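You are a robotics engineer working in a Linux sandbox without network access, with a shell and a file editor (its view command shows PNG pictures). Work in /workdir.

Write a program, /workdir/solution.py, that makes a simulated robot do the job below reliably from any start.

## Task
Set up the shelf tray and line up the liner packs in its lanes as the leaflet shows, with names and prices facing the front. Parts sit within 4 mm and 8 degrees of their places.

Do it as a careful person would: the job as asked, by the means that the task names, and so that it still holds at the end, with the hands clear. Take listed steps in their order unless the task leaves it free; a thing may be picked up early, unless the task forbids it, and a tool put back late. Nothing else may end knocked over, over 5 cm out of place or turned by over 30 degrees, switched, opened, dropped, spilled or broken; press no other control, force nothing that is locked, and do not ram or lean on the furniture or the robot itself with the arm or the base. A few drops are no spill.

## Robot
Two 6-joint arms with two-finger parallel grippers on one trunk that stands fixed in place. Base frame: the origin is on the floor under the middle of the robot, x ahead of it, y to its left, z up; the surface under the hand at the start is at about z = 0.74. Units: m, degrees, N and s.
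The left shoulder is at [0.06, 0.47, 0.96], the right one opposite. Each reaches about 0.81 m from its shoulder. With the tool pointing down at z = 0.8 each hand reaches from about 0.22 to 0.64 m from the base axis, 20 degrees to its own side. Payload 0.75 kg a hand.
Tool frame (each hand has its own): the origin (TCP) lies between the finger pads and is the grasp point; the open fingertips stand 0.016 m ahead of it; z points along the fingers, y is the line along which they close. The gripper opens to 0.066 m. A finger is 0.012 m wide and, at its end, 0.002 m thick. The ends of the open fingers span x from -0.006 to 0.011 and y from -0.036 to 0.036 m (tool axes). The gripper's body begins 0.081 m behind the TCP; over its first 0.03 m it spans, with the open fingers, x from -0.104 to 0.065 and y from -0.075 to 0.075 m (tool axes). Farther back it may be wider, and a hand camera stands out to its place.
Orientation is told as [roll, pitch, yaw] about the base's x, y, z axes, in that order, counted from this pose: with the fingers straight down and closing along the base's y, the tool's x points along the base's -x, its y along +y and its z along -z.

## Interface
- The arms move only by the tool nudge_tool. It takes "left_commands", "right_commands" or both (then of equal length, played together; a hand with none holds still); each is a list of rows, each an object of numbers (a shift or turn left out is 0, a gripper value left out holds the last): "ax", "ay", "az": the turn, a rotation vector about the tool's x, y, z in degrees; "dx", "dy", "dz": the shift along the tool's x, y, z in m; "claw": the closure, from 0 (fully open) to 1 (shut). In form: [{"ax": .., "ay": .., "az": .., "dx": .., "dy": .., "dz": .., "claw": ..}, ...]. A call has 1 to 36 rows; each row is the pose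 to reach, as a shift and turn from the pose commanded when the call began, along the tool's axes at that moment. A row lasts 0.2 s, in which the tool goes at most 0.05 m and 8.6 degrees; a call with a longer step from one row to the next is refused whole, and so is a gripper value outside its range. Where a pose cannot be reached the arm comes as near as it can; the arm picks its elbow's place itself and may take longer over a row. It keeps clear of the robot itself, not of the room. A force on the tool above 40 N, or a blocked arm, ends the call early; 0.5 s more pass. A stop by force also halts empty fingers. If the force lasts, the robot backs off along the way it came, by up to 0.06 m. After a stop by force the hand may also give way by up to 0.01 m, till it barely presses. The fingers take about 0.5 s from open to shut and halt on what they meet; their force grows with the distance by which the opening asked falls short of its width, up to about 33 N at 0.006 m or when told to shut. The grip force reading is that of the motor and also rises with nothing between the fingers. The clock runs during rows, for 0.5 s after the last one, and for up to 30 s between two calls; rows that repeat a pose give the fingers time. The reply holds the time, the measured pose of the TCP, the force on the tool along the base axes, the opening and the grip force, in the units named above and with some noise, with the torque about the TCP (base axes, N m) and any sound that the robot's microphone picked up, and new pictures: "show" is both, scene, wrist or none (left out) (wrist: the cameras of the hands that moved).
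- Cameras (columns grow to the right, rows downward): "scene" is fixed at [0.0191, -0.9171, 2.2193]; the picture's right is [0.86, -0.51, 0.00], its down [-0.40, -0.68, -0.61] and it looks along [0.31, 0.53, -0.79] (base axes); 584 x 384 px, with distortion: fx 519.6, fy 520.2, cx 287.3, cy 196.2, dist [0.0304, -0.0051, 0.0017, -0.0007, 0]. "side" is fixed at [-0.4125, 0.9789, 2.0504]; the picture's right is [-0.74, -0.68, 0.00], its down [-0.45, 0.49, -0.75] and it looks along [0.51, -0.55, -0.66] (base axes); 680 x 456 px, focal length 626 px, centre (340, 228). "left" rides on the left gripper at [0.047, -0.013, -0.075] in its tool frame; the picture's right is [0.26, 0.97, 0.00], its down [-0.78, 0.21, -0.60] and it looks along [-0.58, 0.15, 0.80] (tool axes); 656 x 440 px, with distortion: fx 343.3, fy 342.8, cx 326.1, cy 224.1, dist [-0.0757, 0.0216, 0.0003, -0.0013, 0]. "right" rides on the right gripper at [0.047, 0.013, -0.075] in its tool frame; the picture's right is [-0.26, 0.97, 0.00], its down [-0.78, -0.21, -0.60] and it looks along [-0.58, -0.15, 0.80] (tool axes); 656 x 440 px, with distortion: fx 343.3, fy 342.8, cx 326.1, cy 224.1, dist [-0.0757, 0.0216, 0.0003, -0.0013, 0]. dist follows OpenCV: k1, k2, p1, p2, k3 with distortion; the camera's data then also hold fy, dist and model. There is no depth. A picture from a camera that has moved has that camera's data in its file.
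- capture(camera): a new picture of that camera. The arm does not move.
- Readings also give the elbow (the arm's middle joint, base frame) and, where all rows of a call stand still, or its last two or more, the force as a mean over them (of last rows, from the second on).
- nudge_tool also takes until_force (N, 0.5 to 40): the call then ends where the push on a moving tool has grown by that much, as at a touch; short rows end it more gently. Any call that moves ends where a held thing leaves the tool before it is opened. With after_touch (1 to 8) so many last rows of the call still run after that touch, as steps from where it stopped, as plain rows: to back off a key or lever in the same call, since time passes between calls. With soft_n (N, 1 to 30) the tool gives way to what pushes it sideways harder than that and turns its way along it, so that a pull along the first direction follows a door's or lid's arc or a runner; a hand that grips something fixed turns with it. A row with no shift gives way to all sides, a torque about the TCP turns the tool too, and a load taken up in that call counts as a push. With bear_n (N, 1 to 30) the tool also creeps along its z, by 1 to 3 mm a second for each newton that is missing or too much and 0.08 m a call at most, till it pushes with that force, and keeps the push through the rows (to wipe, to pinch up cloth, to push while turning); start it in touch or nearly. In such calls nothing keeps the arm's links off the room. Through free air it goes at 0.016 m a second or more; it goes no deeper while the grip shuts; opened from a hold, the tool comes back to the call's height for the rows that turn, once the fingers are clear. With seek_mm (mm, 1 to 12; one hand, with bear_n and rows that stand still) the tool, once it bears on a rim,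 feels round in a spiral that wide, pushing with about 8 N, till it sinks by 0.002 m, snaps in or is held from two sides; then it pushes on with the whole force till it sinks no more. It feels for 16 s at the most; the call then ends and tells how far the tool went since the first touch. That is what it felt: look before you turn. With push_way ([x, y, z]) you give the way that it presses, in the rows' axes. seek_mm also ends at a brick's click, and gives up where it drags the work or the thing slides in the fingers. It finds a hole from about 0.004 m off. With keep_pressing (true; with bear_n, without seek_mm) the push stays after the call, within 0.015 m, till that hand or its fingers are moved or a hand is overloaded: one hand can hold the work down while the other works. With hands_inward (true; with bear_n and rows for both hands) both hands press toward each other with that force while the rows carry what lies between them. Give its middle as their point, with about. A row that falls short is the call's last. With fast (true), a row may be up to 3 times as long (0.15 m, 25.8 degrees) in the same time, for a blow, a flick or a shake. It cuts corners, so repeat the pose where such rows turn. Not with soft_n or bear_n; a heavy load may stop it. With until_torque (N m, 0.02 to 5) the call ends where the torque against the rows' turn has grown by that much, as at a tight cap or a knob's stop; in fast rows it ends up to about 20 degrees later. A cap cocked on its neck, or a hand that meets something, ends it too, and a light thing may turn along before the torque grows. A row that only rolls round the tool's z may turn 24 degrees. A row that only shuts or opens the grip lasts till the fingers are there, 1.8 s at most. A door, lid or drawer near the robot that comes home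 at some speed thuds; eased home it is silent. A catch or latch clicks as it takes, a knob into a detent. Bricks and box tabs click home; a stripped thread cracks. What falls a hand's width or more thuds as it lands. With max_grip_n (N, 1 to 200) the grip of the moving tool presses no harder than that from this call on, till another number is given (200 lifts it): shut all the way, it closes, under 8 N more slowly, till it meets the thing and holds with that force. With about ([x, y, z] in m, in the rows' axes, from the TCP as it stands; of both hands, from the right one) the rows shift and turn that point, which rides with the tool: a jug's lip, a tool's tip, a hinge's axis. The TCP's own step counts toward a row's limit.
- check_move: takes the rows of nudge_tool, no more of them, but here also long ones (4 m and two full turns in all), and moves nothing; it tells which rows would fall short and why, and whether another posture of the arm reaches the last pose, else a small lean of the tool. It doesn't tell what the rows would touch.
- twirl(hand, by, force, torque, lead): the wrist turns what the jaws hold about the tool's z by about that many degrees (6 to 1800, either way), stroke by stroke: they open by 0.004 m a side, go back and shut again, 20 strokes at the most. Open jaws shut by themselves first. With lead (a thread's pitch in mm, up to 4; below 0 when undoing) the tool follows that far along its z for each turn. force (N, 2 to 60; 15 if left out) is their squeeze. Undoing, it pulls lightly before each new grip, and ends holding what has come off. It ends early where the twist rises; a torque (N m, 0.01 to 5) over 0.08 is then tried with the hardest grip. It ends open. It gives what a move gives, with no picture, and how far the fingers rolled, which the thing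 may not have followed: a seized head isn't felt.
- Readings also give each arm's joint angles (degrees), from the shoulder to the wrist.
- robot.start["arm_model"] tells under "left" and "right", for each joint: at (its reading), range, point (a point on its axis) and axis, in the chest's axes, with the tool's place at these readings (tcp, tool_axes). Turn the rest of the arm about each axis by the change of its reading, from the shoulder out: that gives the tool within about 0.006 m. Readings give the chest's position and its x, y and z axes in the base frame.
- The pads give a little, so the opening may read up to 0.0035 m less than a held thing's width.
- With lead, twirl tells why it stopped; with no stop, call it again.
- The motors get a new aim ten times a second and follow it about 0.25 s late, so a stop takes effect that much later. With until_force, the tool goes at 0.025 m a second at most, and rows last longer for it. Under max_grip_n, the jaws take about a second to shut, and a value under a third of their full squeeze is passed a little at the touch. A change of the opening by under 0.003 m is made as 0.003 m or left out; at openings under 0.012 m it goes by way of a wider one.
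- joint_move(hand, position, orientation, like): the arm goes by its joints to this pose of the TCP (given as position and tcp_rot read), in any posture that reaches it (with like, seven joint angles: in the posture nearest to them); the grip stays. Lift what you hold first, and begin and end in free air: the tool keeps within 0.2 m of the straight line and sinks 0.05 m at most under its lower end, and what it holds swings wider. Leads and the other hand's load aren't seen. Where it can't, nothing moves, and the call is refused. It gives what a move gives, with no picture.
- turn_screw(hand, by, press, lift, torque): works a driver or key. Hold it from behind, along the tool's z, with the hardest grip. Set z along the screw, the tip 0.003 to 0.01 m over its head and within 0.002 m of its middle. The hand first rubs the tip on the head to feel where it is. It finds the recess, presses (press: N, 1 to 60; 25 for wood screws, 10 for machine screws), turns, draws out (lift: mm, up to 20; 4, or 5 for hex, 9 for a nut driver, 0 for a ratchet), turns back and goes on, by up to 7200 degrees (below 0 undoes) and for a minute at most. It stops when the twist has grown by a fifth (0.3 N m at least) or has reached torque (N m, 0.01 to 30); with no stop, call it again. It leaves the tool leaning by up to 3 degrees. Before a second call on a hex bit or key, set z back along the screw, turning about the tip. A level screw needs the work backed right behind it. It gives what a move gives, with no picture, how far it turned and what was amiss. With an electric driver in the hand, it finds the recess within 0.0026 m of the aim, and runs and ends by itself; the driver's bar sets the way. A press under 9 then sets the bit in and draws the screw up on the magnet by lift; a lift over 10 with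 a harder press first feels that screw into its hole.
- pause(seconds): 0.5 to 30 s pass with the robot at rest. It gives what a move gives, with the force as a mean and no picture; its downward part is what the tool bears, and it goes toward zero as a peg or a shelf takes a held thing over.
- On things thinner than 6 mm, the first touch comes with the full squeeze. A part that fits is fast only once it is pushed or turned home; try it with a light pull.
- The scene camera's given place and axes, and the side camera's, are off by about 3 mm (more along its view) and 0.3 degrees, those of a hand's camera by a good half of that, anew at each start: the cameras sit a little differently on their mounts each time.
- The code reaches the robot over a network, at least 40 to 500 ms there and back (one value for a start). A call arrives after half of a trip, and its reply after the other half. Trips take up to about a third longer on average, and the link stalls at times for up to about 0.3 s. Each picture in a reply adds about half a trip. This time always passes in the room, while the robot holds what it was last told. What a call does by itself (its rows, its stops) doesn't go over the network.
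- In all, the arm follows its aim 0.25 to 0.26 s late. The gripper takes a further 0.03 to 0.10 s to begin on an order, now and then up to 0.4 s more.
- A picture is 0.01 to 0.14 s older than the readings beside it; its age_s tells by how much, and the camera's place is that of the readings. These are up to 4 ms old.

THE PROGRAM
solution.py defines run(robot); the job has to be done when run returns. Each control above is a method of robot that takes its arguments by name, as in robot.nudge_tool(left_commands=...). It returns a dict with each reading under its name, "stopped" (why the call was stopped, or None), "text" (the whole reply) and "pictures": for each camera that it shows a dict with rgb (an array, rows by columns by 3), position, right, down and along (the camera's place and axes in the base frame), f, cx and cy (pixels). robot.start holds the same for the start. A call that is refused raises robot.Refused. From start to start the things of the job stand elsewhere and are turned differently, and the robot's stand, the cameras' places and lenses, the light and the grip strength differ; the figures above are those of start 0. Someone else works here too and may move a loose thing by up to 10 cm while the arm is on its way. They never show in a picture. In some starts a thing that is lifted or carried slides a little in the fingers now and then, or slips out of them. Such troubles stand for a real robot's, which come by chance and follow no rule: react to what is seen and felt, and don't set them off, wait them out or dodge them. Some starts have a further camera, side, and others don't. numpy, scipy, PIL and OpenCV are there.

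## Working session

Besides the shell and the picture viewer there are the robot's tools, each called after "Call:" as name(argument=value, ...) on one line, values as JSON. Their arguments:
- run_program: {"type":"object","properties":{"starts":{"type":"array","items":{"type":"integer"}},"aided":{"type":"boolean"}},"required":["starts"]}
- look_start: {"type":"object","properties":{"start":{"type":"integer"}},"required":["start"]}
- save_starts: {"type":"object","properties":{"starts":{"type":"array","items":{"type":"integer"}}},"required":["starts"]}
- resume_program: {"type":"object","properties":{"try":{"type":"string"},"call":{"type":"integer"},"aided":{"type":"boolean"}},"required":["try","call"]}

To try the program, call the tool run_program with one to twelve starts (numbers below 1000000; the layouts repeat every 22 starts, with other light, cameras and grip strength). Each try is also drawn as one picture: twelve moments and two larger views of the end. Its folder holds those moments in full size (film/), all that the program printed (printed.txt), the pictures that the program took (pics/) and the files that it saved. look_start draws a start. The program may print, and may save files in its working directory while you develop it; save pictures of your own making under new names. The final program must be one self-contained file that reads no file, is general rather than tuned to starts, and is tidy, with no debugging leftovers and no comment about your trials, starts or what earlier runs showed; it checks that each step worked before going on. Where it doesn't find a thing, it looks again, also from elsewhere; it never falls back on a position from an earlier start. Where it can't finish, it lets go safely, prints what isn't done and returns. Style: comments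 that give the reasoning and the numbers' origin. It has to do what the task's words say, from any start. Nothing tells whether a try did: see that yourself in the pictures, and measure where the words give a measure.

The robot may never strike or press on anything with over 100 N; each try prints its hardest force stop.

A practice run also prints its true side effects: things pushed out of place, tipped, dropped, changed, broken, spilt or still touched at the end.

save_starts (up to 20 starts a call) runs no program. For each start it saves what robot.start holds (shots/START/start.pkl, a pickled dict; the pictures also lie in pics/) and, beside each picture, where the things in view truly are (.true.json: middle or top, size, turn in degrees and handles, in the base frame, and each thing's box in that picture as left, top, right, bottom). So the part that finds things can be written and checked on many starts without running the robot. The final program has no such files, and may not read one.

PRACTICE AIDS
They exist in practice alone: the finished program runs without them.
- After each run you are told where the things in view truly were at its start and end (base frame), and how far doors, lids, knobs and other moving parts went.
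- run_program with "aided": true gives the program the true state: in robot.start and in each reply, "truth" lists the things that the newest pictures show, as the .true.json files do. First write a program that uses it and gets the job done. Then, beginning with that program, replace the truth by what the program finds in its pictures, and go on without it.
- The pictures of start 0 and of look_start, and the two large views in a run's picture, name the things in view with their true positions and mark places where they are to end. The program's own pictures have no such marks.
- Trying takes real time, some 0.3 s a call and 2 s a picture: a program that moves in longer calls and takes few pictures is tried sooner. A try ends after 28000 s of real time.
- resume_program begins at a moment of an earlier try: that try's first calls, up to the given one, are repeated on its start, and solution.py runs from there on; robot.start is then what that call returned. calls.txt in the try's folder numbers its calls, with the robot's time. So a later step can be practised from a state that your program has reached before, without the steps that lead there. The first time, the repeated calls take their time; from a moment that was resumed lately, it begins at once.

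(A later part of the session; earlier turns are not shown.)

```bash
cd /workdir && wc -l src/*.py && cat mk.sh && ls old | tail -5 && cat src/a_geo.py src/b_shape.py src/c_models.py
```

```text
    69 src/a_geo.py
   125 src/b_shape.py
   171 src/c_models.py
   283 src/d_fit.py
   191 src/e_find.py
   283 src/f_arm.py
   906 src/g_job.py
  2028 total
#!/bin/bash
# mk.sh 'python text defining run'
cd /workdir; cat src/[a-z]_*.py dev/harness.py > solution.py; echo "$1" >> solution.py; python3 -c "import ast;ast.parse(open('solution.py').read())"
src_040
src_041
src_042
src_043
src_044
import copy
import itertools

import cv2
import numpy as np
from scipy.optimize import least_squares
from scipy.spatial import ConvexHull
from scipy.spatial.transform import Rotation

# ---------------------------------------------------------------- poses (4 x 4 matrices, m)

MM = 0.001
DEG = np.pi / 180
X, Y, Z = np.eye(3)
DOWN = np.diag([-1.0, 1.0, -1.0])       # the tool's axes at roll, pitch and yaw 0


def turn(axis, degrees):
    return cv2.Rodrigues(np.asarray(axis, float) * degrees * DEG)[0]


def rotvec(R):
    return Rotation.from_matrix(R).as_rotvec()


def pose(R=np.eye(3), t=(0, 0, 0)):
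    T = np.eye(4)
    T[:3, :3], T[:3, 3] = R, t
    return T


def shift(x=0.0, y=0.0, z=0.0):
    return pose(t=(x, y, z))


def flat(x, y, z, yaw=0.0):
    return pose(turn(Z, yaw), (x, y, z))


def inv(T):
    return pose(T[:3, :3].T, -T[:3, :3].T @ T[:3, 3])


def apply(T, points):
    return np.asarray(points) @ T[:3, :3].T + T[:3, 3]


def step(x):
    """The pose for a shift x[:3] and a turn x[3:] (m, rad)."""
    return pose(turn(x[3:], 1 / DEG), x[:3])


def difference(A, B):
    """Shift and turn from A to B, in A's axes."""
    D = inv(A) @ B
    return np.r_[D[:3, 3], rotvec(D[:3, :3])]


def yaw_of(T):
    return np.arctan2(T[1, 0], T[0, 0]) / DEG


def unit(v):
    return v / np.linalg.norm(v, axis=-1, keepdims=True)


def spread(shift_mm, turn_deg):
    """The covariance of a pose from its standard deviations, each one number or one per axis."""
    return np.diag(np.r_[np.ones(3) * shift_mm * MM, np.ones(3) * turn_deg * DEG] ** 2 + 1e-14)


# ---------------------------------------------------------------- shapes

# Colours as the hands' cameras show them. Only ratios are used, so light and colour cast drop out.
COLOURS = {
    "white": (185, 195, 205), "shade": (115, 122, 132), "rail": (68, 75, 85), "mat": (105, 115, 130),
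    "rim": (105, 85, 55), "table": (150, 132, 100), "leaflet": (160, 160, 150), "robot": (28, 28, 30),
    "teal": (32, 70, 78), "yellow": (90, 78, 30), "rose": (120, 58, 82), "black": (33, 37, 45),
    "plain": (142, 146, 152), "film": (150, 150, 150),
}
COLOUR_NAMES = list(COLOURS)
LOG_COLOURS = np.log(np.array(list(COLOURS.values()), float) + 10)


def contrast(own, behind):
    """The change of log colour across an outline; zero where it doesn't show reliably."""
    change = LOG_COLOURS[COLOUR_NAMES.index(behind)] - LOG_COLOURS[COLOUR_NAMES.index(own)]
    if own in ("rim", "shade", "film"):                         # side faces and packs: their look varies
        return 0 * change
    if behind == "film" and own not in ("teal", "yellow", "black") or {own, behind} == {"white", "plain"}:
        return 0 * change
    if own in ("rail", "mat"):                                  # lit bevels are as grey as the mat
        return change * (behind in {"rail": ["white"], "mat": ["rim", "table"]}[own])
    if {own, behind} & {"teal", "yellow", "rose"}:              # glossy: light or dark by the angle, but of one hue
        change = change - change.mean()
    return change * (np.linalg.norm(change) > 0.3)


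CONTRAST = np.array([[contrast(own, behind) for behind in COLOURS] for own in COLOURS])


def box(x, y, z):
    """Corners of a box from its ranges in mm."""
    return np.array(list(itertools.product(x, y, z)), float) * MM


class Shape:
    """Convex solids, each given by its corners and a colour name."""

    def __init__(self, solids, spacing=8 * MM):
        planes, edges = [], []
        for k, (points, _) in enumerate(solids):
            hull = ConvexHull(points)
            planes.append(np.unique(np.round(hull.equations, 7) + 0.0, axis=0))
            for i, neighbours in enumerate(hull.neighbors):
                for corner, j in enumerate(neighbours):
                    n1, n2 = hull.equations[[i, j], :3]
                    if j > i and n1 @ n2 < 1 - 1e-8:
                        a, b = points[np.delete(hull.simplices[i], corner)]
                        edges.append((a, b, n1, n2, k))
        most = max(map(len, planes))
        self.planes = np.array([np.resize(p, (most, 4)) for p in planes], np.float32)
        self.low = np.array([p.min(0) for p, _ in solids], np.float32)
        self.high = np.array([p.max(0) for p, _ in solids], np.float32)
        self.colour = np.array([COLOUR_NAMES.index(c) for _, c in solids])
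        self.a, self.b, self.n1, self.n2, self.solid = map(np.array, zip(*edges))
        self.corners = np.concatenate([p for p, _ in solids])
        self.samples = np.concatenate([np.linspace(a, b, int(np.linalg.norm(b - a) / spacing) + 2)
                                       for a, b in zip(self.a, self.b)])
        self.middle = (self.low.min(0) + self.high.max(0)) / 2
        self.half = self.high.max(0) - self.middle

    def cast(self, origin, rays):
        """Distance along each ray to the first solid hit, and that solid's colour."""
        origin, rays = origin.astype(np.float32), rays.astype(np.float32) + 1e-12
        distance, colour = np.full(len(rays), np.inf), np.full(len(rays), -1)
        near, far = 0, np.inf
        for i in range(3):
            t0 = (self.low[:, i] - origin[i]) / rays[:, i, None]
            t1 = (self.high[:, i] - origin[i]) / rays[:, i, None]
            near, far = np.maximum(near, np.minimum(t0, t1)), np.minimum(far, np.maximum(t0, t1))
        r, k = np.nonzero(near <= far)
        slope = (self.planes[k, :, :3] @ rays[r, :, None])[..., 0] + 1e-12
        t = -(self.planes[..., :3] @ origin + self.planes[..., 3])[k] / slope
        enter = np.where(slope < 0, t, -np.inf).max(1, initial=-np.inf)
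        hit = np.nonzero((enter < np.where(slope > 0, t, np.inf).min(1, initial=np.inf)) & (enter > 0))[0]
        hit = hit[np.argsort(-enter[hit])]
        distance[r[hit]], colour[r[hit]] = enter[hit], self.colour[k[hit]]
        return distance, colour

    def clearance(self, points, enough):
        """A lower bound on the points' distance from the shape (negative inside), up to enough."""
        points = points[(np.abs(points - self.middle) < self.half + enough).all(1)]
        heights = points @ self.planes[..., :3].transpose(0, 2, 1) + self.planes[:, None, :, 3]
        return heights.max(2).min(initial=enough)


class Frame:
    """A pose T in its parent frame, with a shape if it is a thing."""

    def __init__(self, T, parent=None, shape=None):
        self.T, self.parent, self.shape = T, parent, shape

    def world(self):
        return self.T if self.parent is None else self.parent.world() @ self.T

    def within(self, other):
        return self is other or (self.parent is not None and self.parent.within(other))

    def put(self, T, parent=None):
        """Sets the pose in the base frame, and the frame that it rides with from here on."""
        self.T, self.parent = T if parent is None else inv(parent.world()) @ T, parent


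def cast(things, origin, rays):
    """Distance along each ray to the first thing hit, and the colour there."""
    distance, colour = np.full(len(rays), np.inf), np.full(len(rays), -1)
    for thing in things:
        T = thing.world()
        d, c = thing.shape.cast(apply(inv(T), origin), rays @ T[:3, :3])
        nearer = d < distance
        distance[nearer], colour[nearer] = d[nearer], c[nearer]
    return distance, colour


def clearance(movers, things, enough=0.02):
    """The least distance between two groups of things, up to enough."""
    for thing in things:
        to_thing = inv(thing.world())
        for mover in movers:
            T, a, b = to_thing @ mover.world(), mover.shape, thing.shape
            if (np.abs(apply(T, a.middle) - b.middle) < b.half + np.abs(T[:3, :3]) @ a.half + enough).all():
                enough = min(b.clearance(apply(T, a.samples), enough), a.clearance(apply(inv(T), b.corners), enough))
    return enough


# ---------------------------------------------------------------- the kit (mm, measured in close-up pictures)

MAT_TOP = 0.748                 # m; the mat is 8 mm thick and lies on the table
FLOOR, RAIL_TOP = 5.5, 17.6     # above the tray's underside
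BACK_X, FENCE_X, TICKET_X = 137.9, -122.0, -136.8       # the cross slots, from the tray's middle
LANE = 88.4                     # from divider to divider
PACK_X = (97.0, 37.8, -21.4, -80.6)                     # four packs spread evenly over a lane, as drawn
KINDS = {                       # length, thickness, height, colour
    "back plate": (192, 3, 70, "black"), "divider": (245, 3, 42, "teal"), "fence": (192, 3, 38, "yellow"),
    "plain ticket": (56, 3, 36, "plain"), "rose ticket": (56, 3, 36, "rose"),
    "plain pack": (73, 51, 59, "film"), "rose pack": (73, 51, 59, "film"),
}


def part_shape(kind, standing):
    """A part's solids; on the mat, the blocks of its stand and their shade hide a plate's lowest 10 mm."""
    length, thickness, height, colour = KINDS[kind]
    x, y = np.array([-0.5, 0.5]) * length, np.array([-0.5, 0.5]) * thickness
    solids = [(box(x, y, (0, height)), colour)]
    if colour in ("teal", "yellow"):        # the lower edge is bevelled
        solids = [(np.r_[box(x, y / 5, (0,)), box(x, y, (5, height))], colour)]
    if colour == "black":       # its glossy top edge shows light or dark, so the outline is put halfway across it
        solids = [(np.r_[box(x, y, (0, height - 5)), box(x, (0,), (height,))], colour)]
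    if colour == "plain":       # only its top edge and its printed face are lighter than the mat
        solids = [(box(x, y, (0, height)), "shade"), (box(x * 1.001, y * 1.01, (height, height + 0.1)), "white"),
                  (box(x * 1.001, (y[0] - 0.1, y[0]), (0, height - 0.1)), colour)]
    if standing and colour != "film":
        solids.append((box(x * 1.005, y * 1.2, (0, 10)), "film"))
    return Shape(solids)


SHAPES = {(kind, standing): part_shape(kind, standing) for kind in KINDS for standing in (False, True)}


# The ways in which a pack can rest: upright, on its back, on its front, upside down and on either end.
RESTS = [turn(X, 0), turn(X, -90), turn(X, 90), turn(X, 180), turn(Y, 90), turn(Y, -90)]


class Part(Frame):
    """A plate, ticket or pack. Origin: the middle of its underside; x runs along it; any print faces -y."""

    def __init__(self, kind, T, standing=True):
        super().__init__(T, None, SHAPES[kind, standing])
        self.kind, self.is_pack = kind, kind.endswith("pack")
        self.length, self.thickness, self.height = self.size = np.array(KINDS[kind][:3]) * MM

    def ends(self):
        """The ends of its underside, in its parent's frame."""
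        return apply(self.T, box((-0.5, 0.5), (0,), (0,)) * self.length / MM)

    def middle(self):
        return apply(self.world(), self.height / 2 * Z)

    def rest(self):
        """Which of the RESTS it is nearest to."""
        return int(np.argmax([R[2] @ self.world()[2, :3] for R in RESTS]))

    def resting(self, T, rest):
        """Its pose when it rests in one of these ways with its middle over the level pose T."""
        return T @ pose(RESTS[rest], np.abs(RESTS[rest][2]) @ self.size / 2 * Z) @ shift(z=-self.height / 2)

    def yaw(self):
        return yaw_of(self.world()[:3, :3] @ RESTS[self.rest()].T)

    def level(self, z):
        """Sets it squarely on ground at that height, so that the errors of one fit after another don't add up."""
        self.put(self.resting(flat(*self.middle()[:2], z, self.yaw()), self.rest()), self.parent)

    def span(self, G):
        """Its size between the fingers of a tool at G; if these lean, one tip and the other's pad meet it."""
        square = np.abs(G[:3, 1])
        return self.size[square.argmax()] + self.is_pack * 12 * MM * np.sqrt(max(1 - square.max() ** 2, 0))


def tray_shape():
    def rail(x, y, bevel, bevel_height):
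        inner = [(a + bevel, b - bevel) for a, b in (sorted(x), sorted(y))]
        return np.r_[box(x, y, (FLOOR, RAIL_TOP - bevel_height)), box(*inner, (RAIL_TOP,))], "rail"

    def slot_floor(x, y):
        return box(x, y, (FLOOR, FLOOR + 0.5)), "rail"

    solids = [(box((-145.7, 145.3), (-102, 102), (FLOOR - 0.1, FLOOR)), "white"),
              (box((-145.68, 145.28), (-101.98, 101.98), (0, FLOOR - 0.2)), "shade")]
    for x, y, half in ((BACK_X, 0, 97.5), (FENCE_X, 0, 97.5), (TICKET_X, LANE / 2, 29.3), (TICKET_X, -LANE / 2, 29.3)):
        solids.append(slot_floor((x - 4, x + (10 if y else 4)), (y - half, y + half)))
        for s in (-1, 1):
            solids.append(rail((x + 2 * s, x + 5.85 * s), (y - half, y + half), 1.6, 2.5))
            solids.append(rail((x - 5.9, x + 5.9), (y + half * s, y + (half + 3.85) * s), 1.6, 2.5))
    for y, x in itertools.product((-LANE, 0, LANE), ((-116, -84.7), (100.5, 132))):
        solids.append(slot_floor(x, (y - 2, y + 2)))
        solids += [rail(x, (y + 1.8 * s, y + 4.75 * s), 1.3, 3.2) for s in (-1, 1)]
    return Shape(solids)


def mat_shape():
    """The mat, the table round it and the leaflet that leans behind it; origin in the middle of its top."""
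    return Shape([(box((-169.7, 169.7), (-430, 430), (-0.1, 0)), "mat"),
                  (box((-169.68, 169.68), (-429.98, 429.98), (-8, -0.2)), "rim"),
                  (box((169.7, 182), (-430, 430), (-8, -7)), "shade"),
                  (box((-340, 300), (-900, 600), (-40, -8)), "table"),
                  (np.r_[box((178, 183), (-205, 205), (-8,)), box((258, 263), (-205, 205), (265,))], "leaflet")], 1.0)


PRINTS = {                      # the film, the light wave, the dark wave and lettering
    "plain pack": ((205, 220, 235), (125, 170, 215), (25, 75, 150)),
    "rose pack": ((230, 100, 150), (232, 175, 205), (125, 25, 65)),
}


def pack_face(kind, rest, x, y):
    """The colours of the face that is up in one of the RESTS, at places (mm) from its middle."""
    film, light, dark = np.array(PRINTS[kind], float)
    rgb, label, ink = np.ones(x.shape + (3,)) * film, COLOURS["white"], (0, 0, 0)
    if rest < 2:        # top and front have the same print: the name, a line of text and two waves
        y = y * (1, 51 / 59)[rest]
        rgb[y < -13.3 - 1.8 * np.cos((x + 7.2) * 2 * np.pi / 23.7)] = light
        rgb[y < -18.4 + 1.8 * np.cos((x + 2.5) * 2 * np.pi / 23.7)] = dark
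        patches = [(18.4, 8.8, 2.5, dark, 0.47), (25.1, -0.8, 1.9, dark, 0.4)]
    elif rest == 2:     # the back: a label with a bar code, small print and a heading
        patches = [(21.5, 13.5, 12.5, label, 1), (17, 12.3, 7.8, ink, 0.5), (29, -8.5, 6.5, dark, 0.15), (27.5, -22.5, 2.3, dark, 0.45)]
    elif rest == 3:     # the underside: a label with two lines
        patches = [(26, 0, 13, label, 1), (22, 4.5, 1.8, ink, 0.3), (13.7, -6.3, 1.8, ink, 0.2)]
    else:               # an end: the seam
        patches = [(6, 0, 26, light, 0.6)]
    for half_width, middle, half_height, colour, cover in patches:
        inside = (np.abs(x) < half_width) & (np.abs(y - middle) < half_height)
        rgb[inside] += cover * (colour - rgb[inside])
    return rgb


def pack_print(kind, blur, pitch):
    """Points on a pack's domed top and their colours."""
    x, y = np.meshgrid(np.arange(-36, 36.1, 0.5), np.arange(-28, 28.1, 0.5))
    rgb, n = cv2.GaussianBlur(pack_face(kind, 0, x, y), (0, 0), 2 * blur), round(2 * pitch)
    x, y, rgb = (a[12:97:n, 12:133:n] for a in (x, y, rgb))     # 6 mm clear of the rounded edges
    off_centre = 1.0 if kind == "plain pack" else 1.7
    return np.dstack([x + off_centre, y, 63 - 3.0 * (x / 36) ** 2 - 3.7 * (y / 25) ** 2]) * MM, rgb


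def tint(kind, rgb):
    """How strongly pixels have the hue of a pack's print, whatever the light: blue over red, or red over green."""
    more, less = (2, 0) if kind == "plain pack" else (0, 1)
    return np.log((rgb[..., more] + 10) / (rgb[..., less] + 10))


# ---------------------------------------------------------------- the hand (mm, tool axes)

def finger_shapes(side):
    """The wedge of a finger and its knuckle, from the pad's place (side: +1 or -1 along y)."""
    wedge = np.r_[box((-1.55, 8.4), (0, 1.8), (16,)),
                  np.array([(-20.75, 5.2, -38), (15.4, 5.2, -38), (19.1, 25.4, -38), (-10, 25.4, -38)]) * MM]
    knuckle = [box((6, 25), (4, 28), (-64, -45)), np.r_[wedge[4:], box((-28, 16), (7, 32), (-81,))]]
    return [Shape([(p * (1, side, 1), "robot") for p in solids], spacing)
            for solids, spacing in (([wedge], 2 * MM), (knuckle, 8 * MM))]


FINGERS = {side: finger_shapes(side) for side in (-1, 1)}
TIP = np.array([3.4, 0, 16]) * MM       # between the ends of the fingers
OPEN = 0.066
# The body as the robot's description bounds it, the camera beside it, and the wrist behind both.
BODY = Shape([(box((-104, 65), (-75, 75), (-125, -81)), "robot"), (box((48, 68), (-35, 35), (-81, -76)), "robot"),
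              (box((-50, 60), (-45, 45), (-230, -125)), "robot")], 12 * MM)
LINK = Shape([(box((-20, 320), (-45, 45), (-45, 45)), "robot")], 20 * MM)       # upper arm or forearm


def camera_mount(side):
    """The described place of a hand's camera (side: +1 left, -1 right)."""
    return pose(turn(Z, 165.15 * side) @ turn(Y, 36.62) @ turn(Z, -90), np.array([47.2, -12.45 * side, -75.45]) * MM)
```

```bash
cd /workdir && cat src/d_fit.py src/e_find.py
```

```text
# ---------------------------------------------------------------- fitting shapes to pictures

def camera_pose(picture):
    axes = np.array([picture["right"], picture["down"], picture["along"]], float).T
    return pose(Rotation.from_matrix(axes).as_matrix(), picture["position"])


class View:
    """A picture with its lens and the frame of its camera."""

    def __init__(self, picture, frame=None):
        self.frame = frame or Frame(camera_pose(picture))
        self.f = np.array([picture["f"], picture.get("fy", picture["f"])], float)
        self.centre = np.array([picture["cx"], picture["cy"]], float)
        self.dist = np.array(picture.get("dist", np.zeros(5)), float)
        self.rgb = cv2.GaussianBlur(np.asarray(picture["rgb"], np.float32), (0, 0), 0.7)
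        self.free = np.ones(self.rgb.shape[:2], bool)

    def eye(self):
        return self.frame.world()[:3, 3]

    def pixels(self, local):
        depth = np.maximum(local[..., 2], 1e-3)
        x, y = local[..., 0] / depth, local[..., 1] / depth
        k1, k2, p1, p2, k3 = self.dist
        r2 = np.minimum(x * x + y * y, 2)       # the lens polynomial only holds inside the picture
        radial = 1 + r2 * (k1 + r2 * (k2 + r2 * k3))
        u = x * radial + 2 * p1 * x * y + p2 * (r2 + 2 * x * x)
        v = y * radial + 2 * p2 * x * y + p1 * (r2 + 2 * y * y)
        return np.stack([u, v], -1) * self.f + self.centre

    def project(self, points):
        return self.pixels(apply(inv(self.frame.world()), points))

    def rays(self, uv):
        K = np.array([[self.f[0], 0, self.centre[0]], [0, self.f[1], self.centre[1]], [0, 0, 1]])
        xy = cv2.undistortPoints(np.asarray(uv, float).reshape(-1, 1, 2), K, self.dist).reshape(-1, 2)
        return np.c_[xy, np.ones(len(xy))] @ self.frame.world()[:3, :3].T

    def shows(self, uv, margin=3):
        h, w = self.free.shape
        u, v = uv[..., 0], uv[..., 1]
        inside = (u > margin) & (u < w - 1 - margin) & (v > margin) & (v < h - 1 - margin)
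        return inside & self.free[np.clip(v, 0, h - 1).astype(int), np.clip(u, 0, w - 1).astype(int)]

    def sees(self, points, things):
        """Which of the points are in the picture and not behind one of the things."""
        return self.shows(self.project(points)) & (cast(things, self.eye(), points - self.eye())[0] > 0.99)

    def colours(self, things, pitch):
        """The colour that the things give to every pitch-th pixel, or -1."""
        h, w = self.free.shape
        grid = np.stack(np.meshgrid(np.arange(pitch // 2, w, pitch), np.arange(pitch // 2, h, pitch)), -1)
        return cast(things, self.eye(), self.rays(grid))[1].reshape(grid.shape[:2])

    def hide(self, things, margin=6):
        """Leaves the pixels of these things out of all measurements."""
        hit = (self.colours(things, 4) >= 0).astype(np.uint8)
        hit = cv2.resize(hit, self.free.shape[::-1], interpolation=cv2.INTER_NEAREST)
        self.free &= cv2.dilate(hit, np.ones((2 * margin + 1,) * 2)) == 0


def sample(image, uv):
    uv = uv.astype(np.float32)
    return cv2.remap(image, uv[..., 0], uv[..., 1], cv2.INTER_LINEAR, borderMode=cv2.BORDER_REPLICATE)


def evolve(score, first, later, rounds):
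    """A random search for the best of six standard normal numbers; score(candidates, round) rates many at once."""
    random = np.random.default_rng(0)
    candidates = random.normal(size=(first, 6))
    candidates[0] = 0
    for k in range(rounds):
        best = candidates[np.argsort(0.5 * (candidates ** 2).sum(1) - score(candidates, k))[:30]]
        # New candidates lie round the best ones, scattered as these differ among themselves.
        a, b, c = (best[random.integers(n, size=later)] for n in (15, 30, 30))
        candidates = np.r_[best, a + 0.5 * (b - c) + random.normal(size=a.shape) * 0.1 * 0.78 ** k]
    return best[0]


class Outline:
    """Points on the visible outlines of some things, with the change of colour expected across them."""

    def __init__(self, view, things, scene):
        self.view, self.things = view, things
        found = [self.silhouette(i) for i in range(len(things))]
        self.thing, self.local, along, outward, own = (np.concatenate(column) for column in zip(*found))
        if not len(own):
            return
        points = self.points()
        uv = view.project(points)
        tangent = view.project(points + 1e-4 * along) - uv
        normal = unit(tangent[:, ::-1] * (1, -1) + 1e-12)
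        normal *= np.sign(((view.project(points + 1e-4 * outward) - uv) * normal).sum(1))[:, None]
        depth = apply(inv(view.frame.world()), points)[:, 2]
        # One ray just inside the outline tells that it is visible, two outside what lies behind it.
        rays = view.rays(np.concatenate([uv + k * normal for k in (-0.3, 1.0, 2.5)]))
        distance, colour = (a.reshape(3, -1) for a in cast(scene, view.eye(), rays))
        keep = ((colour[0] == own) & (np.abs(distance[0] - depth) < 0.01 + 0.03 * depth) & (colour[1] >= 0)
                & (colour[1] == colour[2]) & (distance[1] > depth - 0.006) & CONTRAST[own, colour[1]].any(1))
        self.thing, self.local, self.normal = self.thing[keep], self.local[keep], normal[keep]
        self.contrast = CONTRAST[own, colour[1]][keep]

    def silhouette(self, i, spacing=4):
        shape, T = self.things[i].shape, self.things[i].world()
        to_camera = inv(self.view.frame.world()) @ T
        sight = inv(to_camera)[:3, 3] - shape.a
        edges = np.nonzero(((sight * shape.n1).sum(1) > 0) != ((sight * shape.n2).sum(1) > 0))[0]
        run = shape.b - shape.a
        counts = (np.linalg.norm(run[edges], axis=1) / (0.7 * MM)).astype(int) + 1
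        e, n = np.repeat(edges, counts), np.repeat(counts, counts)
        along = (np.arange(len(e)) - np.repeat(np.cumsum(counts) - counts, counts) + 0.5) / n
        local = shape.a[e] + along[:, None] * run[e]
        seen = apply(to_camera, local)
        uv = self.view.pixels(seen)
        length = np.linalg.norm(self.view.pixels(apply(to_camera, local + run[e] / n[:, None])) - uv, axis=1)
        length = np.minimum(length, spacing) * (self.view.shows(uv) & (seen[:, 2] > 0.02))
        pick = np.nonzero(np.diff(np.cumsum(length) // spacing, prepend=0))[0]
        e = e[pick]
        return (np.full(len(e), i), local[pick], unit(run[e]) @ T[:3, :3].T,
                (shape.n1[e] + shape.n2[e]) @ T[:3, :3].T, shape.colour[shape.solid[e]])

    def points(self):
        T = np.array([thing.world() for thing in self.things])[self.thing]
        return np.einsum("nij,nj->ni", T[:, :3, :3], self.local) + T[:, :3, 3]

    def linearise(self, frame):
        """The points' pixels, and their change (n, 2, 6) with a small step of a frame."""
        points, T = self.points(), frame.world()
        uv = self.view.project(points)
        by_shift = np.stack([(self.view.project(points + 1e-6 * e) - uv) / 1e-6 for e in np.eye(3)], -1)
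        by_turn = np.cross((points - T[:3, 3])[:, None], by_shift)
        sign = -1 if self.view.frame.within(frame) and not self.things[0].within(frame) else 1
        return uv, sign * np.concatenate([by_shift @ T[:3, :3], by_turn @ T[:3, :3]], -1)

    def measure(self, reach):
        """Finds the edge that goes with each point, up to reach pixels off, and how clear it is (0 to 1)."""
        uv = self.view.project(self.points())
        offsets = np.arange(-reach - 1, reach + 1.01, 0.5)
        line = uv[:, None] + offsets[:, None] * self.normal[:, None]
        rgb, way = sample(self.view.rgb, line), unit(self.contrast)[:, None]
        # The ratio of colours picks the edge in any light; their difference places it without bias.
        ratio = (np.log((rgb[:, 4:] + 10) / (rgb[:, :-4] + 10)) * way).sum(2) * self.view.shows(line[:, 2:-2], 1)
        slope = ((rgb[:, 4:] - rgb[:, :-4]) / (rgb[:, -1:] + 10) * way).sum(2)
        offsets, rows = offsets[2:-2], np.arange(len(uv))
        j = (ratio * np.exp(-0.5 * (offsets / reach) ** 2)).argmax(1)
        for _ in range(2):
            j = np.clip(j, 1, len(offsets) - 2)
            j = j - 1 + np.argmax([slope[rows, j + k] for k in (-1, 0, 1)], 0)
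        peak = (j > 0) & (j < len(offsets) - 1)
        j = np.clip(j, 1, len(offsets) - 2)
        a, b, c = (slope[rows, j + k] for k in (-1, 0, 1))
        offset = offsets[j] + 0.5 * np.clip(0.5 * (a - c) / np.minimum(a - 2 * b + c, -1e-8), -1, 1)
        self.edge = uv + offset[:, None] * self.normal
        strength = ratio[rows, j] / np.linalg.norm(self.contrast, axis=1)
        self.clarity = np.clip(4 * strength, 0, 1) * peak * (ratio[rows, j] > 0.05)

    def misfit(self):
        return ((self.view.project(self.points()) - self.edge) * self.normal).sum(1)


class Fit:
    """Moves a frame, within its prior covariance, so that the things' outlines lie on the picture's edges.

    The frame is that of the things or of the camera. It is put back unless the fit is good: share is the part
    of the outline that lies on an edge, count the number of such points.
    """

    def __init__(self, view, things, scene, frame, prior, least=0.6):
        self.view, self.frame, self.start = view, frame, frame.T
        self.root, self.covariance = np.linalg.cholesky(prior), prior
        self.share = self.count = 0
        slack = 1.75 if COLOUR_NAMES.index("black") in things[0].shape.colour else 1     # glossy black edges wander
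        for reach in (None, 5, 3.5, 2.5, 2):
            if reach in (None, 5, 2.5):
                self.outline = Outline(view, things, scene)
            if len(self.outline.thing) < 10:
                break
            self.refine(reach * slack) if reach else self.search()
        else:
            on_edge = (np.abs(self.outline.misfit()) < 1.2 * slack) & (self.outline.clarity > 0.3)
            self.share, self.count = on_edge.mean(), on_edge.sum()
        self.moved = difference(self.start, frame.T)
        self.good = self.share >= least and self.count >= (12 if things[0].shape.half.max() < 0.03 else 20)     # tickets are small
        if not self.good:
            frame.T = self.start

    def search(self):
        """Scores random poses from the whole prior, on ever sharper pictures."""
        uv, J = self.outline.linearise(self.frame)
        k = np.unique(np.linspace(0, len(uv) - 1, 250).astype(int))
        uv, J, contrast, normal = uv[k], J[k] @ self.root, self.outline.contrast[k], self.outline.normal[k]
        way = contrast / (contrast ** 2).sum(1)[:, None]
        weights = np.c_[way * normal[:, :1], way * normal[:, 1:]].astype(np.float32)
        scatter = np.sqrt(6 * np.mean(J ** 2))
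        logs, (h, w) = np.log(self.view.rgb + 10), self.view.free.shape

        def score(candidates, k):
            blur = max(min(scatter / 4, 6) * 0.78 ** k, 1.3)
            image = cv2.GaussianBlur(logs, (0, 0), blur)
            gradient = np.dstack([cv2.Sobel(image, -1, 1, 0), cv2.Sobel(image, -1, 0, 1)]) * self.view.free[..., None]
            gradient[[0, -1]] = gradient[:, [0, -1]] = 0
            u = np.clip(uv[:, 0] + candidates @ J[:, 0].T + 0.5, 0, w - 1).astype(int)
            v = np.clip(uv[:, 1] + candidates @ J[:, 1].T + 0.5, 0, h - 1).astype(int)
            # Sobel's gain is 8; a blurred edge of the expected contrast has the slope 0.4 / blur.
            match = np.einsum("pnc,nc->pn", gradient[v, u], weights) * (blur / 3.2)
            return np.clip(match, -0.15, 0.6).sum(1)

        if scatter > 1.5:
            self.frame.T = self.start @ step(self.root @ evolve(score, 3000 if scatter > 10 else 800, 600, 8))

    def refine(self, reach):
        outline = self.outline
        outline.measure(reach)
        for _ in range(4):
            uv, J = outline.linearise(self.frame)
            J, r = np.einsum("ni,nik->nk", outline.normal, J) @ self.root, ((uv - outline.edge) * outline.normal).sum(1)
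            # Neighbouring points err alike, so each counts as if it were half the reach off.
            w = outline.clarity / (1 + (r / (0.3 * reach)) ** 2) ** 2 / (0.5 * reach) ** 2
            left = np.linalg.inv(np.eye(6) + J.T @ (J * w[:, None]))
            slope = np.linalg.solve(self.root, difference(self.start, self.frame.T)) + J.T @ (w * r)
            self.frame.T = self.frame.T @ step(-self.root @ left @ slope)
        self.covariance = self.root @ left @ self.root.T


def fit_print(view, pack, scene, prior, least_seen=0.6):
    """Moves a pack so that the print on its top matches the picture. Returns the correlation, or 0 if poor."""
    root, start, others = np.linalg.cholesky(prior), pack.world(), [t for t in scene if t is not pack]
    to_camera = inv(view.frame.world()) @ start
    pixels_per_mm = view.f[0] * MM / np.linalg.norm(apply(to_camera, pack.height * Z))

    def matcher(blur, pitch, at, channel, waves_only=False):
        points, rgb = (a.reshape(-1, 3) for a in pack_print(pack.kind, blur, pitch))
        seen = view.sees(apply(start @ step(root @ at), points), others)
        if seen.mean() < least_seen * (0.5 if waves_only else 1):
            return None
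        points, expected = points[seen], channel(rgb[seen])
        image = channel(cv2.GaussianBlur(view.rgb, (0, 0), 0.8 * blur * pixels_per_mm))
        # Light falls unevenly on the dome: plain slopes are taken out of both picture and print.
        across = points[:, 1:2] == np.unique(points[:, 1]) if waves_only else np.c_[np.ones(len(points)), points[:, 1]]
        slopes = np.linalg.qr(np.c_[across, points[:, 0]])[0]
        # Behind the waves nothing is printed lighter than the film, so what is lighter there is a highlight.
        lettered = points[:, 1] > -9 * MM
        film = lettered & (expected >= np.median(expected[lettered]))
        expected = unit(expected - slopes @ (slopes.T @ expected))

        def compare(candidates):
            x = candidates @ root.T
            moved = points @ Rotation.from_rotvec(x[:, 3:]).as_matrix().transpose(0, 2, 1) + x[:, None, :3]
            values = sample(image, view.pixels(apply(to_camera, moved))).astype(float)
            values[:, lettered] = np.minimum(values[:, lettered], np.median(values[:, film], 1, keepdims=True))
            return unit(values - values @ slopes @ slopes.T + 1e-9), expected
        return compare

    # Hue tells the print from other edges; green, which is sharper, then places it.
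    by_hue = matcher(2.0, 3.0, np.zeros(6), lambda rgb: -tint(pack.kind, rgb))
    if not by_hue:
        return 0
    found = evolve(lambda candidates, _: 200 * np.dot(*by_hue(candidates)), 800, 200, 8)
    by_green = matcher(1.2, 1.5, found, lambda rgb: rgb[..., 1])
    if not by_green:
        return 0

    def residuals(candidates):
        values, expected = by_green(candidates)
        return np.c_[30 * (values - expected * (values @ expected)[:, None]), 0.25 * candidates]

    def slopes(z):
        return (residuals(z + 0.03 * np.eye(6)) - residuals(z - 0.03 * np.eye(6))).T / 0.06

    # The loss discounts highlights on the film.
    found = least_squares(lambda z: residuals(z[None])[0], found, slopes, loss="soft_l1", f_scale=0.3, max_nfev=15).x
    # A straight coloured edge can match the stripes of the print, but not what varies along them.
    by_waves = matcher(1.2, 1.5, found, lambda rgb: -tint(pack.kind, rgb), waves_only=True)
    if not by_waves:
        return 0
    hue, green, waves = (np.dot(*compare(found[None]))[0] for compare in (by_hue, by_green, by_waves))
    if hue + green < 1.24 or waves < 0.35:
        return 0
    pack.put(start @ step(root @ found), pack.parent)
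    return (hue + green + waves) / 3


# ---------------------------------------------------------------- finding things without a guess

def ground(centre, half, pitch, z):
    """A level grid of points; columns run along x and rows along y."""
    x, y = np.meshgrid(*(c + np.arange(-h, h, pitch) for c, h in zip(centre, half)))
    return np.dstack([x, y, np.full(x.shape, z)])


def sweep(image, template, grid, yaws, least, faint=0.25):
    """Places in a picture from above where a template matches, best first: (correlation, pose on the mat)."""
    (h, w), found = image.shape[:2], []
    size, image, middle = int(np.hypot(h, w)), image - np.median(image, (0, 1)), (np.array(template.shape[1::-1]) - 1) / 2
    # Some grain is added, so that patterns as faint as that share of the template's don't match.
    grain = np.random.default_rng(0).normal(0, faint * template.std((0, 1)), (size, size) + image.shape[2:])
    for yaw in yaws:
        M = cv2.getRotationMatrix2D((w / 2, h / 2), float(yaw), 1)
        M[:, 2] += (size - w) / 2, (size - h) / 2
        turned = cv2.warpAffine(image, M, (size, size)) + grain
        match = cv2.matchTemplate(turned.astype(np.float32), template.astype(np.float32), cv2.TM_CCOEFF_NORMED)
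        for v, u in zip(*np.nonzero((match > least) & (match == cv2.dilate(match, np.ones((9, 9)))))):
            column, row = cv2.invertAffineTransform(M) @ np.r_[(u, v) + middle, 1]
            x, y, _ = grid[0, 0] + column * (grid[0, 1] - grid[0, 0]) + row * (grid[1, 0] - grid[0, 0])
            found.append((match[v, u], flat(x, y, MAT_TOP, yaw)))
    return sorted(found, key=lambda f: -f[0])


def find_tray(view, tray, scene):
    """Looks for the empty tray and moves it there. It faces the robot, so 30 degrees either way will do."""
    pitch = 4 * MM
    model = ground((0, 0), (0.162, 0.118), pitch / 2, 0)
    colour = tray.shape.cast(5 * Z, model.reshape(-1, 3) - 5 * Z)[1].reshape(model.shape[:2])
    template = LOG_COLOURS[np.where(colour < 0, COLOUR_NAMES.index("mat"), colour), 2]
    template = cv2.resize(cv2.GaussianBlur(template, (0, 0), 1.5), None, fx=0.5, fy=0.5, interpolation=cv2.INTER_AREA)
    grid = ground((0.55, 0), (0.4, 0.6), pitch, MAT_TOP + FLOOR * MM)
    image = np.log(sample(view.rgb[..., 2], view.project(grid)) + 10)
    for _, tray.T in sweep(image, template, grid, range(-30, 31, 3), 0.45)[:12]:
        if Fit(view, [tray], scene, tray, spread((6, 6, 0.1), (0.01, 0.01, 2))).good:
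            return True
    return False


def align_tray(view, tray, mat, others):
    """Shifts the tray, by up to 12 mm, to where the white patches between its front rails match the picture.

    A full tray shows little else, and outlines alone can lock onto the light and dark stripes along the rails.
    """
    points = apply(tray.T, box(np.arange(-156, -119, 1.5), range(-100, 101, 3), (FLOOR,)))
    points = points[view.sees(points, others)]
    colours = cast([tray, mat], view.eye(), points - view.eye())[1]
    if min(np.sum(colours == COLOUR_NAMES.index(name)) for name in ("white", "rail")) < 50:     # hidden by the fence
        return
    expected = np.exp(LOG_COLOURS[colours])
    shifts = box(np.arange(-12, 12.1, 0.5), range(-4, 5), (0,)) @ tray.T[:3, :3].T
    seen = sample(view.rgb, view.project(points + shifts[:, None]))
    seen = (seen - seen.mean(1, keepdims=True)).reshape(len(shifts), -1)
    match = unit(seen + 1e-9) @ unit((expected - expected.mean(0)).ravel())
    if match.max() > 0.68:      # the light top edges of fence and tickets pass for a patch by up to 0.65
        tray.T = shift(*shifts[match.argmax()]) @ tray.T


ON_MAT = spread((3, 3, 0.3), (0.1, 0.1, 4))


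def find_packs(view, scene):
    """Packs whose top is seen steeply enough that it can't be taken for the front, which has the same print."""
    z = MAT_TOP + 60 * MM
    radius = min(view.eye()[2] - z, 0.25)
    grid = ground(view.eye(), (radius + 0.04,) * 2, 1.5 * MM, z)
    uv, candidates, packs = view.project(grid), [], []
    for kind in PRINTS:
        image = tint(kind, sample(view.rgb, uv)) * view.shows(uv)
        template = tint(kind, pack_print(kind, 1.3, 1.5)[1])
        for match, T in sweep(image, template, grid, np.arange(0, 360, 7.5), 0.6)[:30]:
            candidates.append((match, Part(kind, T @ shift(y=1 * MM))))     # the print's middle is 1 mm ahead
    for _, pack in sorted(candidates, key=lambda c: -c[0]):
        top = apply(pack.T, box((-20, 0, 20), (-15, 0, 15), (60,)))
        known = np.mean(cast(packs, view.eye(), top - view.eye())[1] >= 0) > 0.6
        rosy = np.median(tint("rose pack", sample(view.rgb, view.project(top)[None]))) > 0.3
        if (not known and rosy == (pack.kind == "rose pack") and np.linalg.norm((pack.T[:3, 3] - view.eye())[:2]) < radius
                and fit_print(view, pack, scene, ON_MAT, least_seen=0.9) > 0.72):
            packs.append(pack)
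    return packs


def support(scene, point):
    """The height and the colour of the tray's floor, the mat or the table, whichever is under a point."""
    tray, mat = (np.abs(apply(inv(thing.world()), point)[:2]) for thing in scene[:2])
    if (tray < (0.146, 0.102)).all():
        return MAT_TOP + FLOOR * MM, "white"
    return (MAT_TOP, "mat") if (mat < (0.17, 0.43)).all() else (MAT_TOP - 8 * MM, "table")


def edges(rgb, pitch):
    """What changes within a few mm in a picture from above, capped: shade drops out, and highlights count little."""
    fine, coarse = (cv2.GaussianBlur(np.log(rgb + 10), (0, 0), blur * MM / pitch) for blur in (1.2, 4))
    return np.clip(fine - coarse, -0.15, 0.15)


def match_pack(view, pack, scene, radius, least, anew=True):
    """Moves a pack that may have fallen over to where its upper face and the ground round that match a steep view.

    It is sought within a radius: anew in all rests and yaws, else as it is. Returns whether a match was that good.
    """
    rests, yaws, pitch = range(5), np.arange(0, 360, 6), 2 * MM       # both ends look alike
    if not anew:
        rests, yaws, pitch = [pack.rest()], pack.yaw() + np.arange(-14, 15, 2), 1 * MM
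    others = [thing for thing in scene if isinstance(thing, Part) and thing is not pack]
    found, (x, y) = [], np.meshgrid(np.arange(-41.75, 42, 0.5), np.arange(-35.75, 36, 0.5))
    z, behind = support(scene, pack.middle())
    for rest in rests:
        half = np.abs(RESTS[rest]) @ pack.size / 2
        inside = (np.abs(x) < min(half[0] / MM, 35)) & (np.abs(y) < half[1] / MM - 0.5)     # the ends taper
        template = edges(np.where(inside[..., None], pack_face(pack.kind, rest, x, y), COLOURS[behind]), 0.5 * MM)
        template = cv2.resize(template, None, fx=0.5 * MM / pitch, fy=0.5 * MM / pitch, interpolation=cv2.INTER_AREA)
        grid = ground(pack.middle(), (radius + 0.055,) * 2, pitch, z + 2 * half[2])
        uv, rays = view.project(grid), grid.reshape(-1, 3) - view.eye()
        free = view.shows(uv) & (cast(others, view.eye(), rays)[1] < 0).reshape(uv.shape[:2])
        for match, T in sweep(edges(sample(view.rgb, uv), pitch) * free[..., None], template, grid, yaws, least, 0.8):
            if all(np.linalg.norm(T[:2, 3] - other.middle()[:2]) > 45 * MM for other in others if other.is_pack):
                found.append((match * template.std() ** 0.5, pack.resting(shift(z=z - MAT_TOP) @ T, rest)))    # a bare end fits part of any face
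                break
    if found:
        pack.put(max(found, key=lambda f: f[0])[1], pack.parent)
    return bool(found)


def shows_price(view, ticket):
    """Whether a ticket's -y face is in view and has a price on it: dark between blank margins of the right hue."""
    T = ticket.world()
    price, margins = (sample(view.rgb, view.project(apply(T, box(x, (-1.5,), range(14, 21))))[None]).mean((0, 1))
                      for x in (range(-10, 11), (-23, -22, -21, 21, 22, 23)))
    return (unit(apply(inv(T), view.eye()))[1] < -0.15 and price[1] < 0.75 * margins[1]
            and (tint("rose pack", margins) > 0.3) == (ticket.kind == "rose ticket"))


def likeness(view, scene):
    """For each colour of the plates, a picture that is high where pixels differ from the mat in that direction."""
    logs = np.log(view.rgb + 10)
    on_mat = view.colours(scene, 8) == COLOUR_NAMES.index("mat")
    red, green, blue = np.moveaxis(logs - np.median(logs[4::8, 4::8][on_mat | (on_mat.sum() < 20)], 0), 2, 0)
    coloured = 1.5 * np.maximum(np.hypot(red - green, blue - green) - 0.12, 0)
    # Wood is yellower than the mat by 0.3 and redder by 0.2, which mustn't count.
    return {"teal": np.maximum(green - red, 0), "yellow": np.maximum(green - blue, 0.3),
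            "rose": np.maximum(red - green, 0.2), "black": np.maximum(-green - coloured, 0), "plain": green - coloured}


def face_is(view, plate, like):
    """Whether a plate's face has its colour all over. Seen edge on, a black one mirrors the mat and doesn't pass."""
    uv = view.project(apply(plate.world(), box(np.linspace(-0.45, 0.45, 10) * plate.length / MM, (0,),
                                               np.array([0.5, 0.7, 0.9]) * plate.height / MM)))
    return np.mean((sample(like, uv[None])[0] > 0.35) | ~view.shows(uv)) > 0.8


def find_plates(view, scene, kinds):
    """Upright plates and tickets: a thin strip of ground above which all is in their colour, from foot to top."""
    plates, images = [], likeness(view, scene)
    grid = ground(view.eye(), (0.36, 0.36), 2 * MM, MAT_TOP)
    for kind in sorted(kinds, key=lambda kind: KINDS[kind][3] in ("black", "plain")):       # hues are surer than greys
        length, _, height, colour = KINDS[kind]
        image = cv2.dilate(images[colour].astype(np.float32), np.ones((3, 3)))
        heights = (height,) if colour == "plain" else (12, 0.7 * height, height)
        pixels = [view.project(grid + z * MM * Z) for z in heights]
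        seen = np.all([view.shows(uv) for uv in pixels], 0)
        foot = np.min([sample(image, uv) for uv in pixels], 0)
        strips = cv2.morphologyEx(foot, cv2.MORPH_TOPHAT, np.ones((11, 11))) * seen
        for level in (0.45, 0.3, 0.15):
            count, pieces = cv2.connectedComponents((strips > level).astype(np.uint8))
            for k in np.nonzero(np.bincount(pieces.ravel(), minlength=count)[1:] > 0.4 * length)[0] + 1:
                plate = fit_strip(view, kind, grid[pieces == k][:, :2], scene + plates)
                if plate and (shows_price(view, plate) if kind.endswith("ticket") else face_is(view, plate, images[colour])):
                    plates.append(plate)
    return plates


def fit_strip(view, kind, points, scene):
    """The plate that stands on a strip of ground, if its outline is there in the picture. Its -y faces the camera."""
    length = KINDS[kind][0]
    along = np.linalg.eigh(np.cov(points.T))[1][:, 1]
    offsets = (points - points.mean(0)) @ np.array([along, along[::-1] * (-1, 1)]).T
    seen, width = np.ptp(offsets, axis=0) / MM
    middle = points.mean(0) + along * (offsets[:, 0].min() + offsets[:, 0].max()) / 2
    along *= np.sign(along[::-1] * (-1, 1) @ (middle - view.eye()[:2]))
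    plate = Part(kind, flat(*middle, MAT_TOP, np.arctan2(*along[::-1]) / DEG))
    known = scene[:1] + [thing for thing in scene if isinstance(thing, Part)]       # the tray comes first
    if not (0.65 * length < seen < length + 25 and width < 22) or clearance([plate], known) < 2 * MM:
        return None
    prior = spread((3 + abs(length - seen) / 2, 2 + width / 4, 0.2), (1, 0.1, 400 / seen))
    fit = Fit(view, [plate], scene + [plate], plate, prior, least=0.75)
    return plate if fit.good and fit.covariance[0, 0] < (2 * MM) ** 2 and clearance([plate], known) > 2 * MM else None
```

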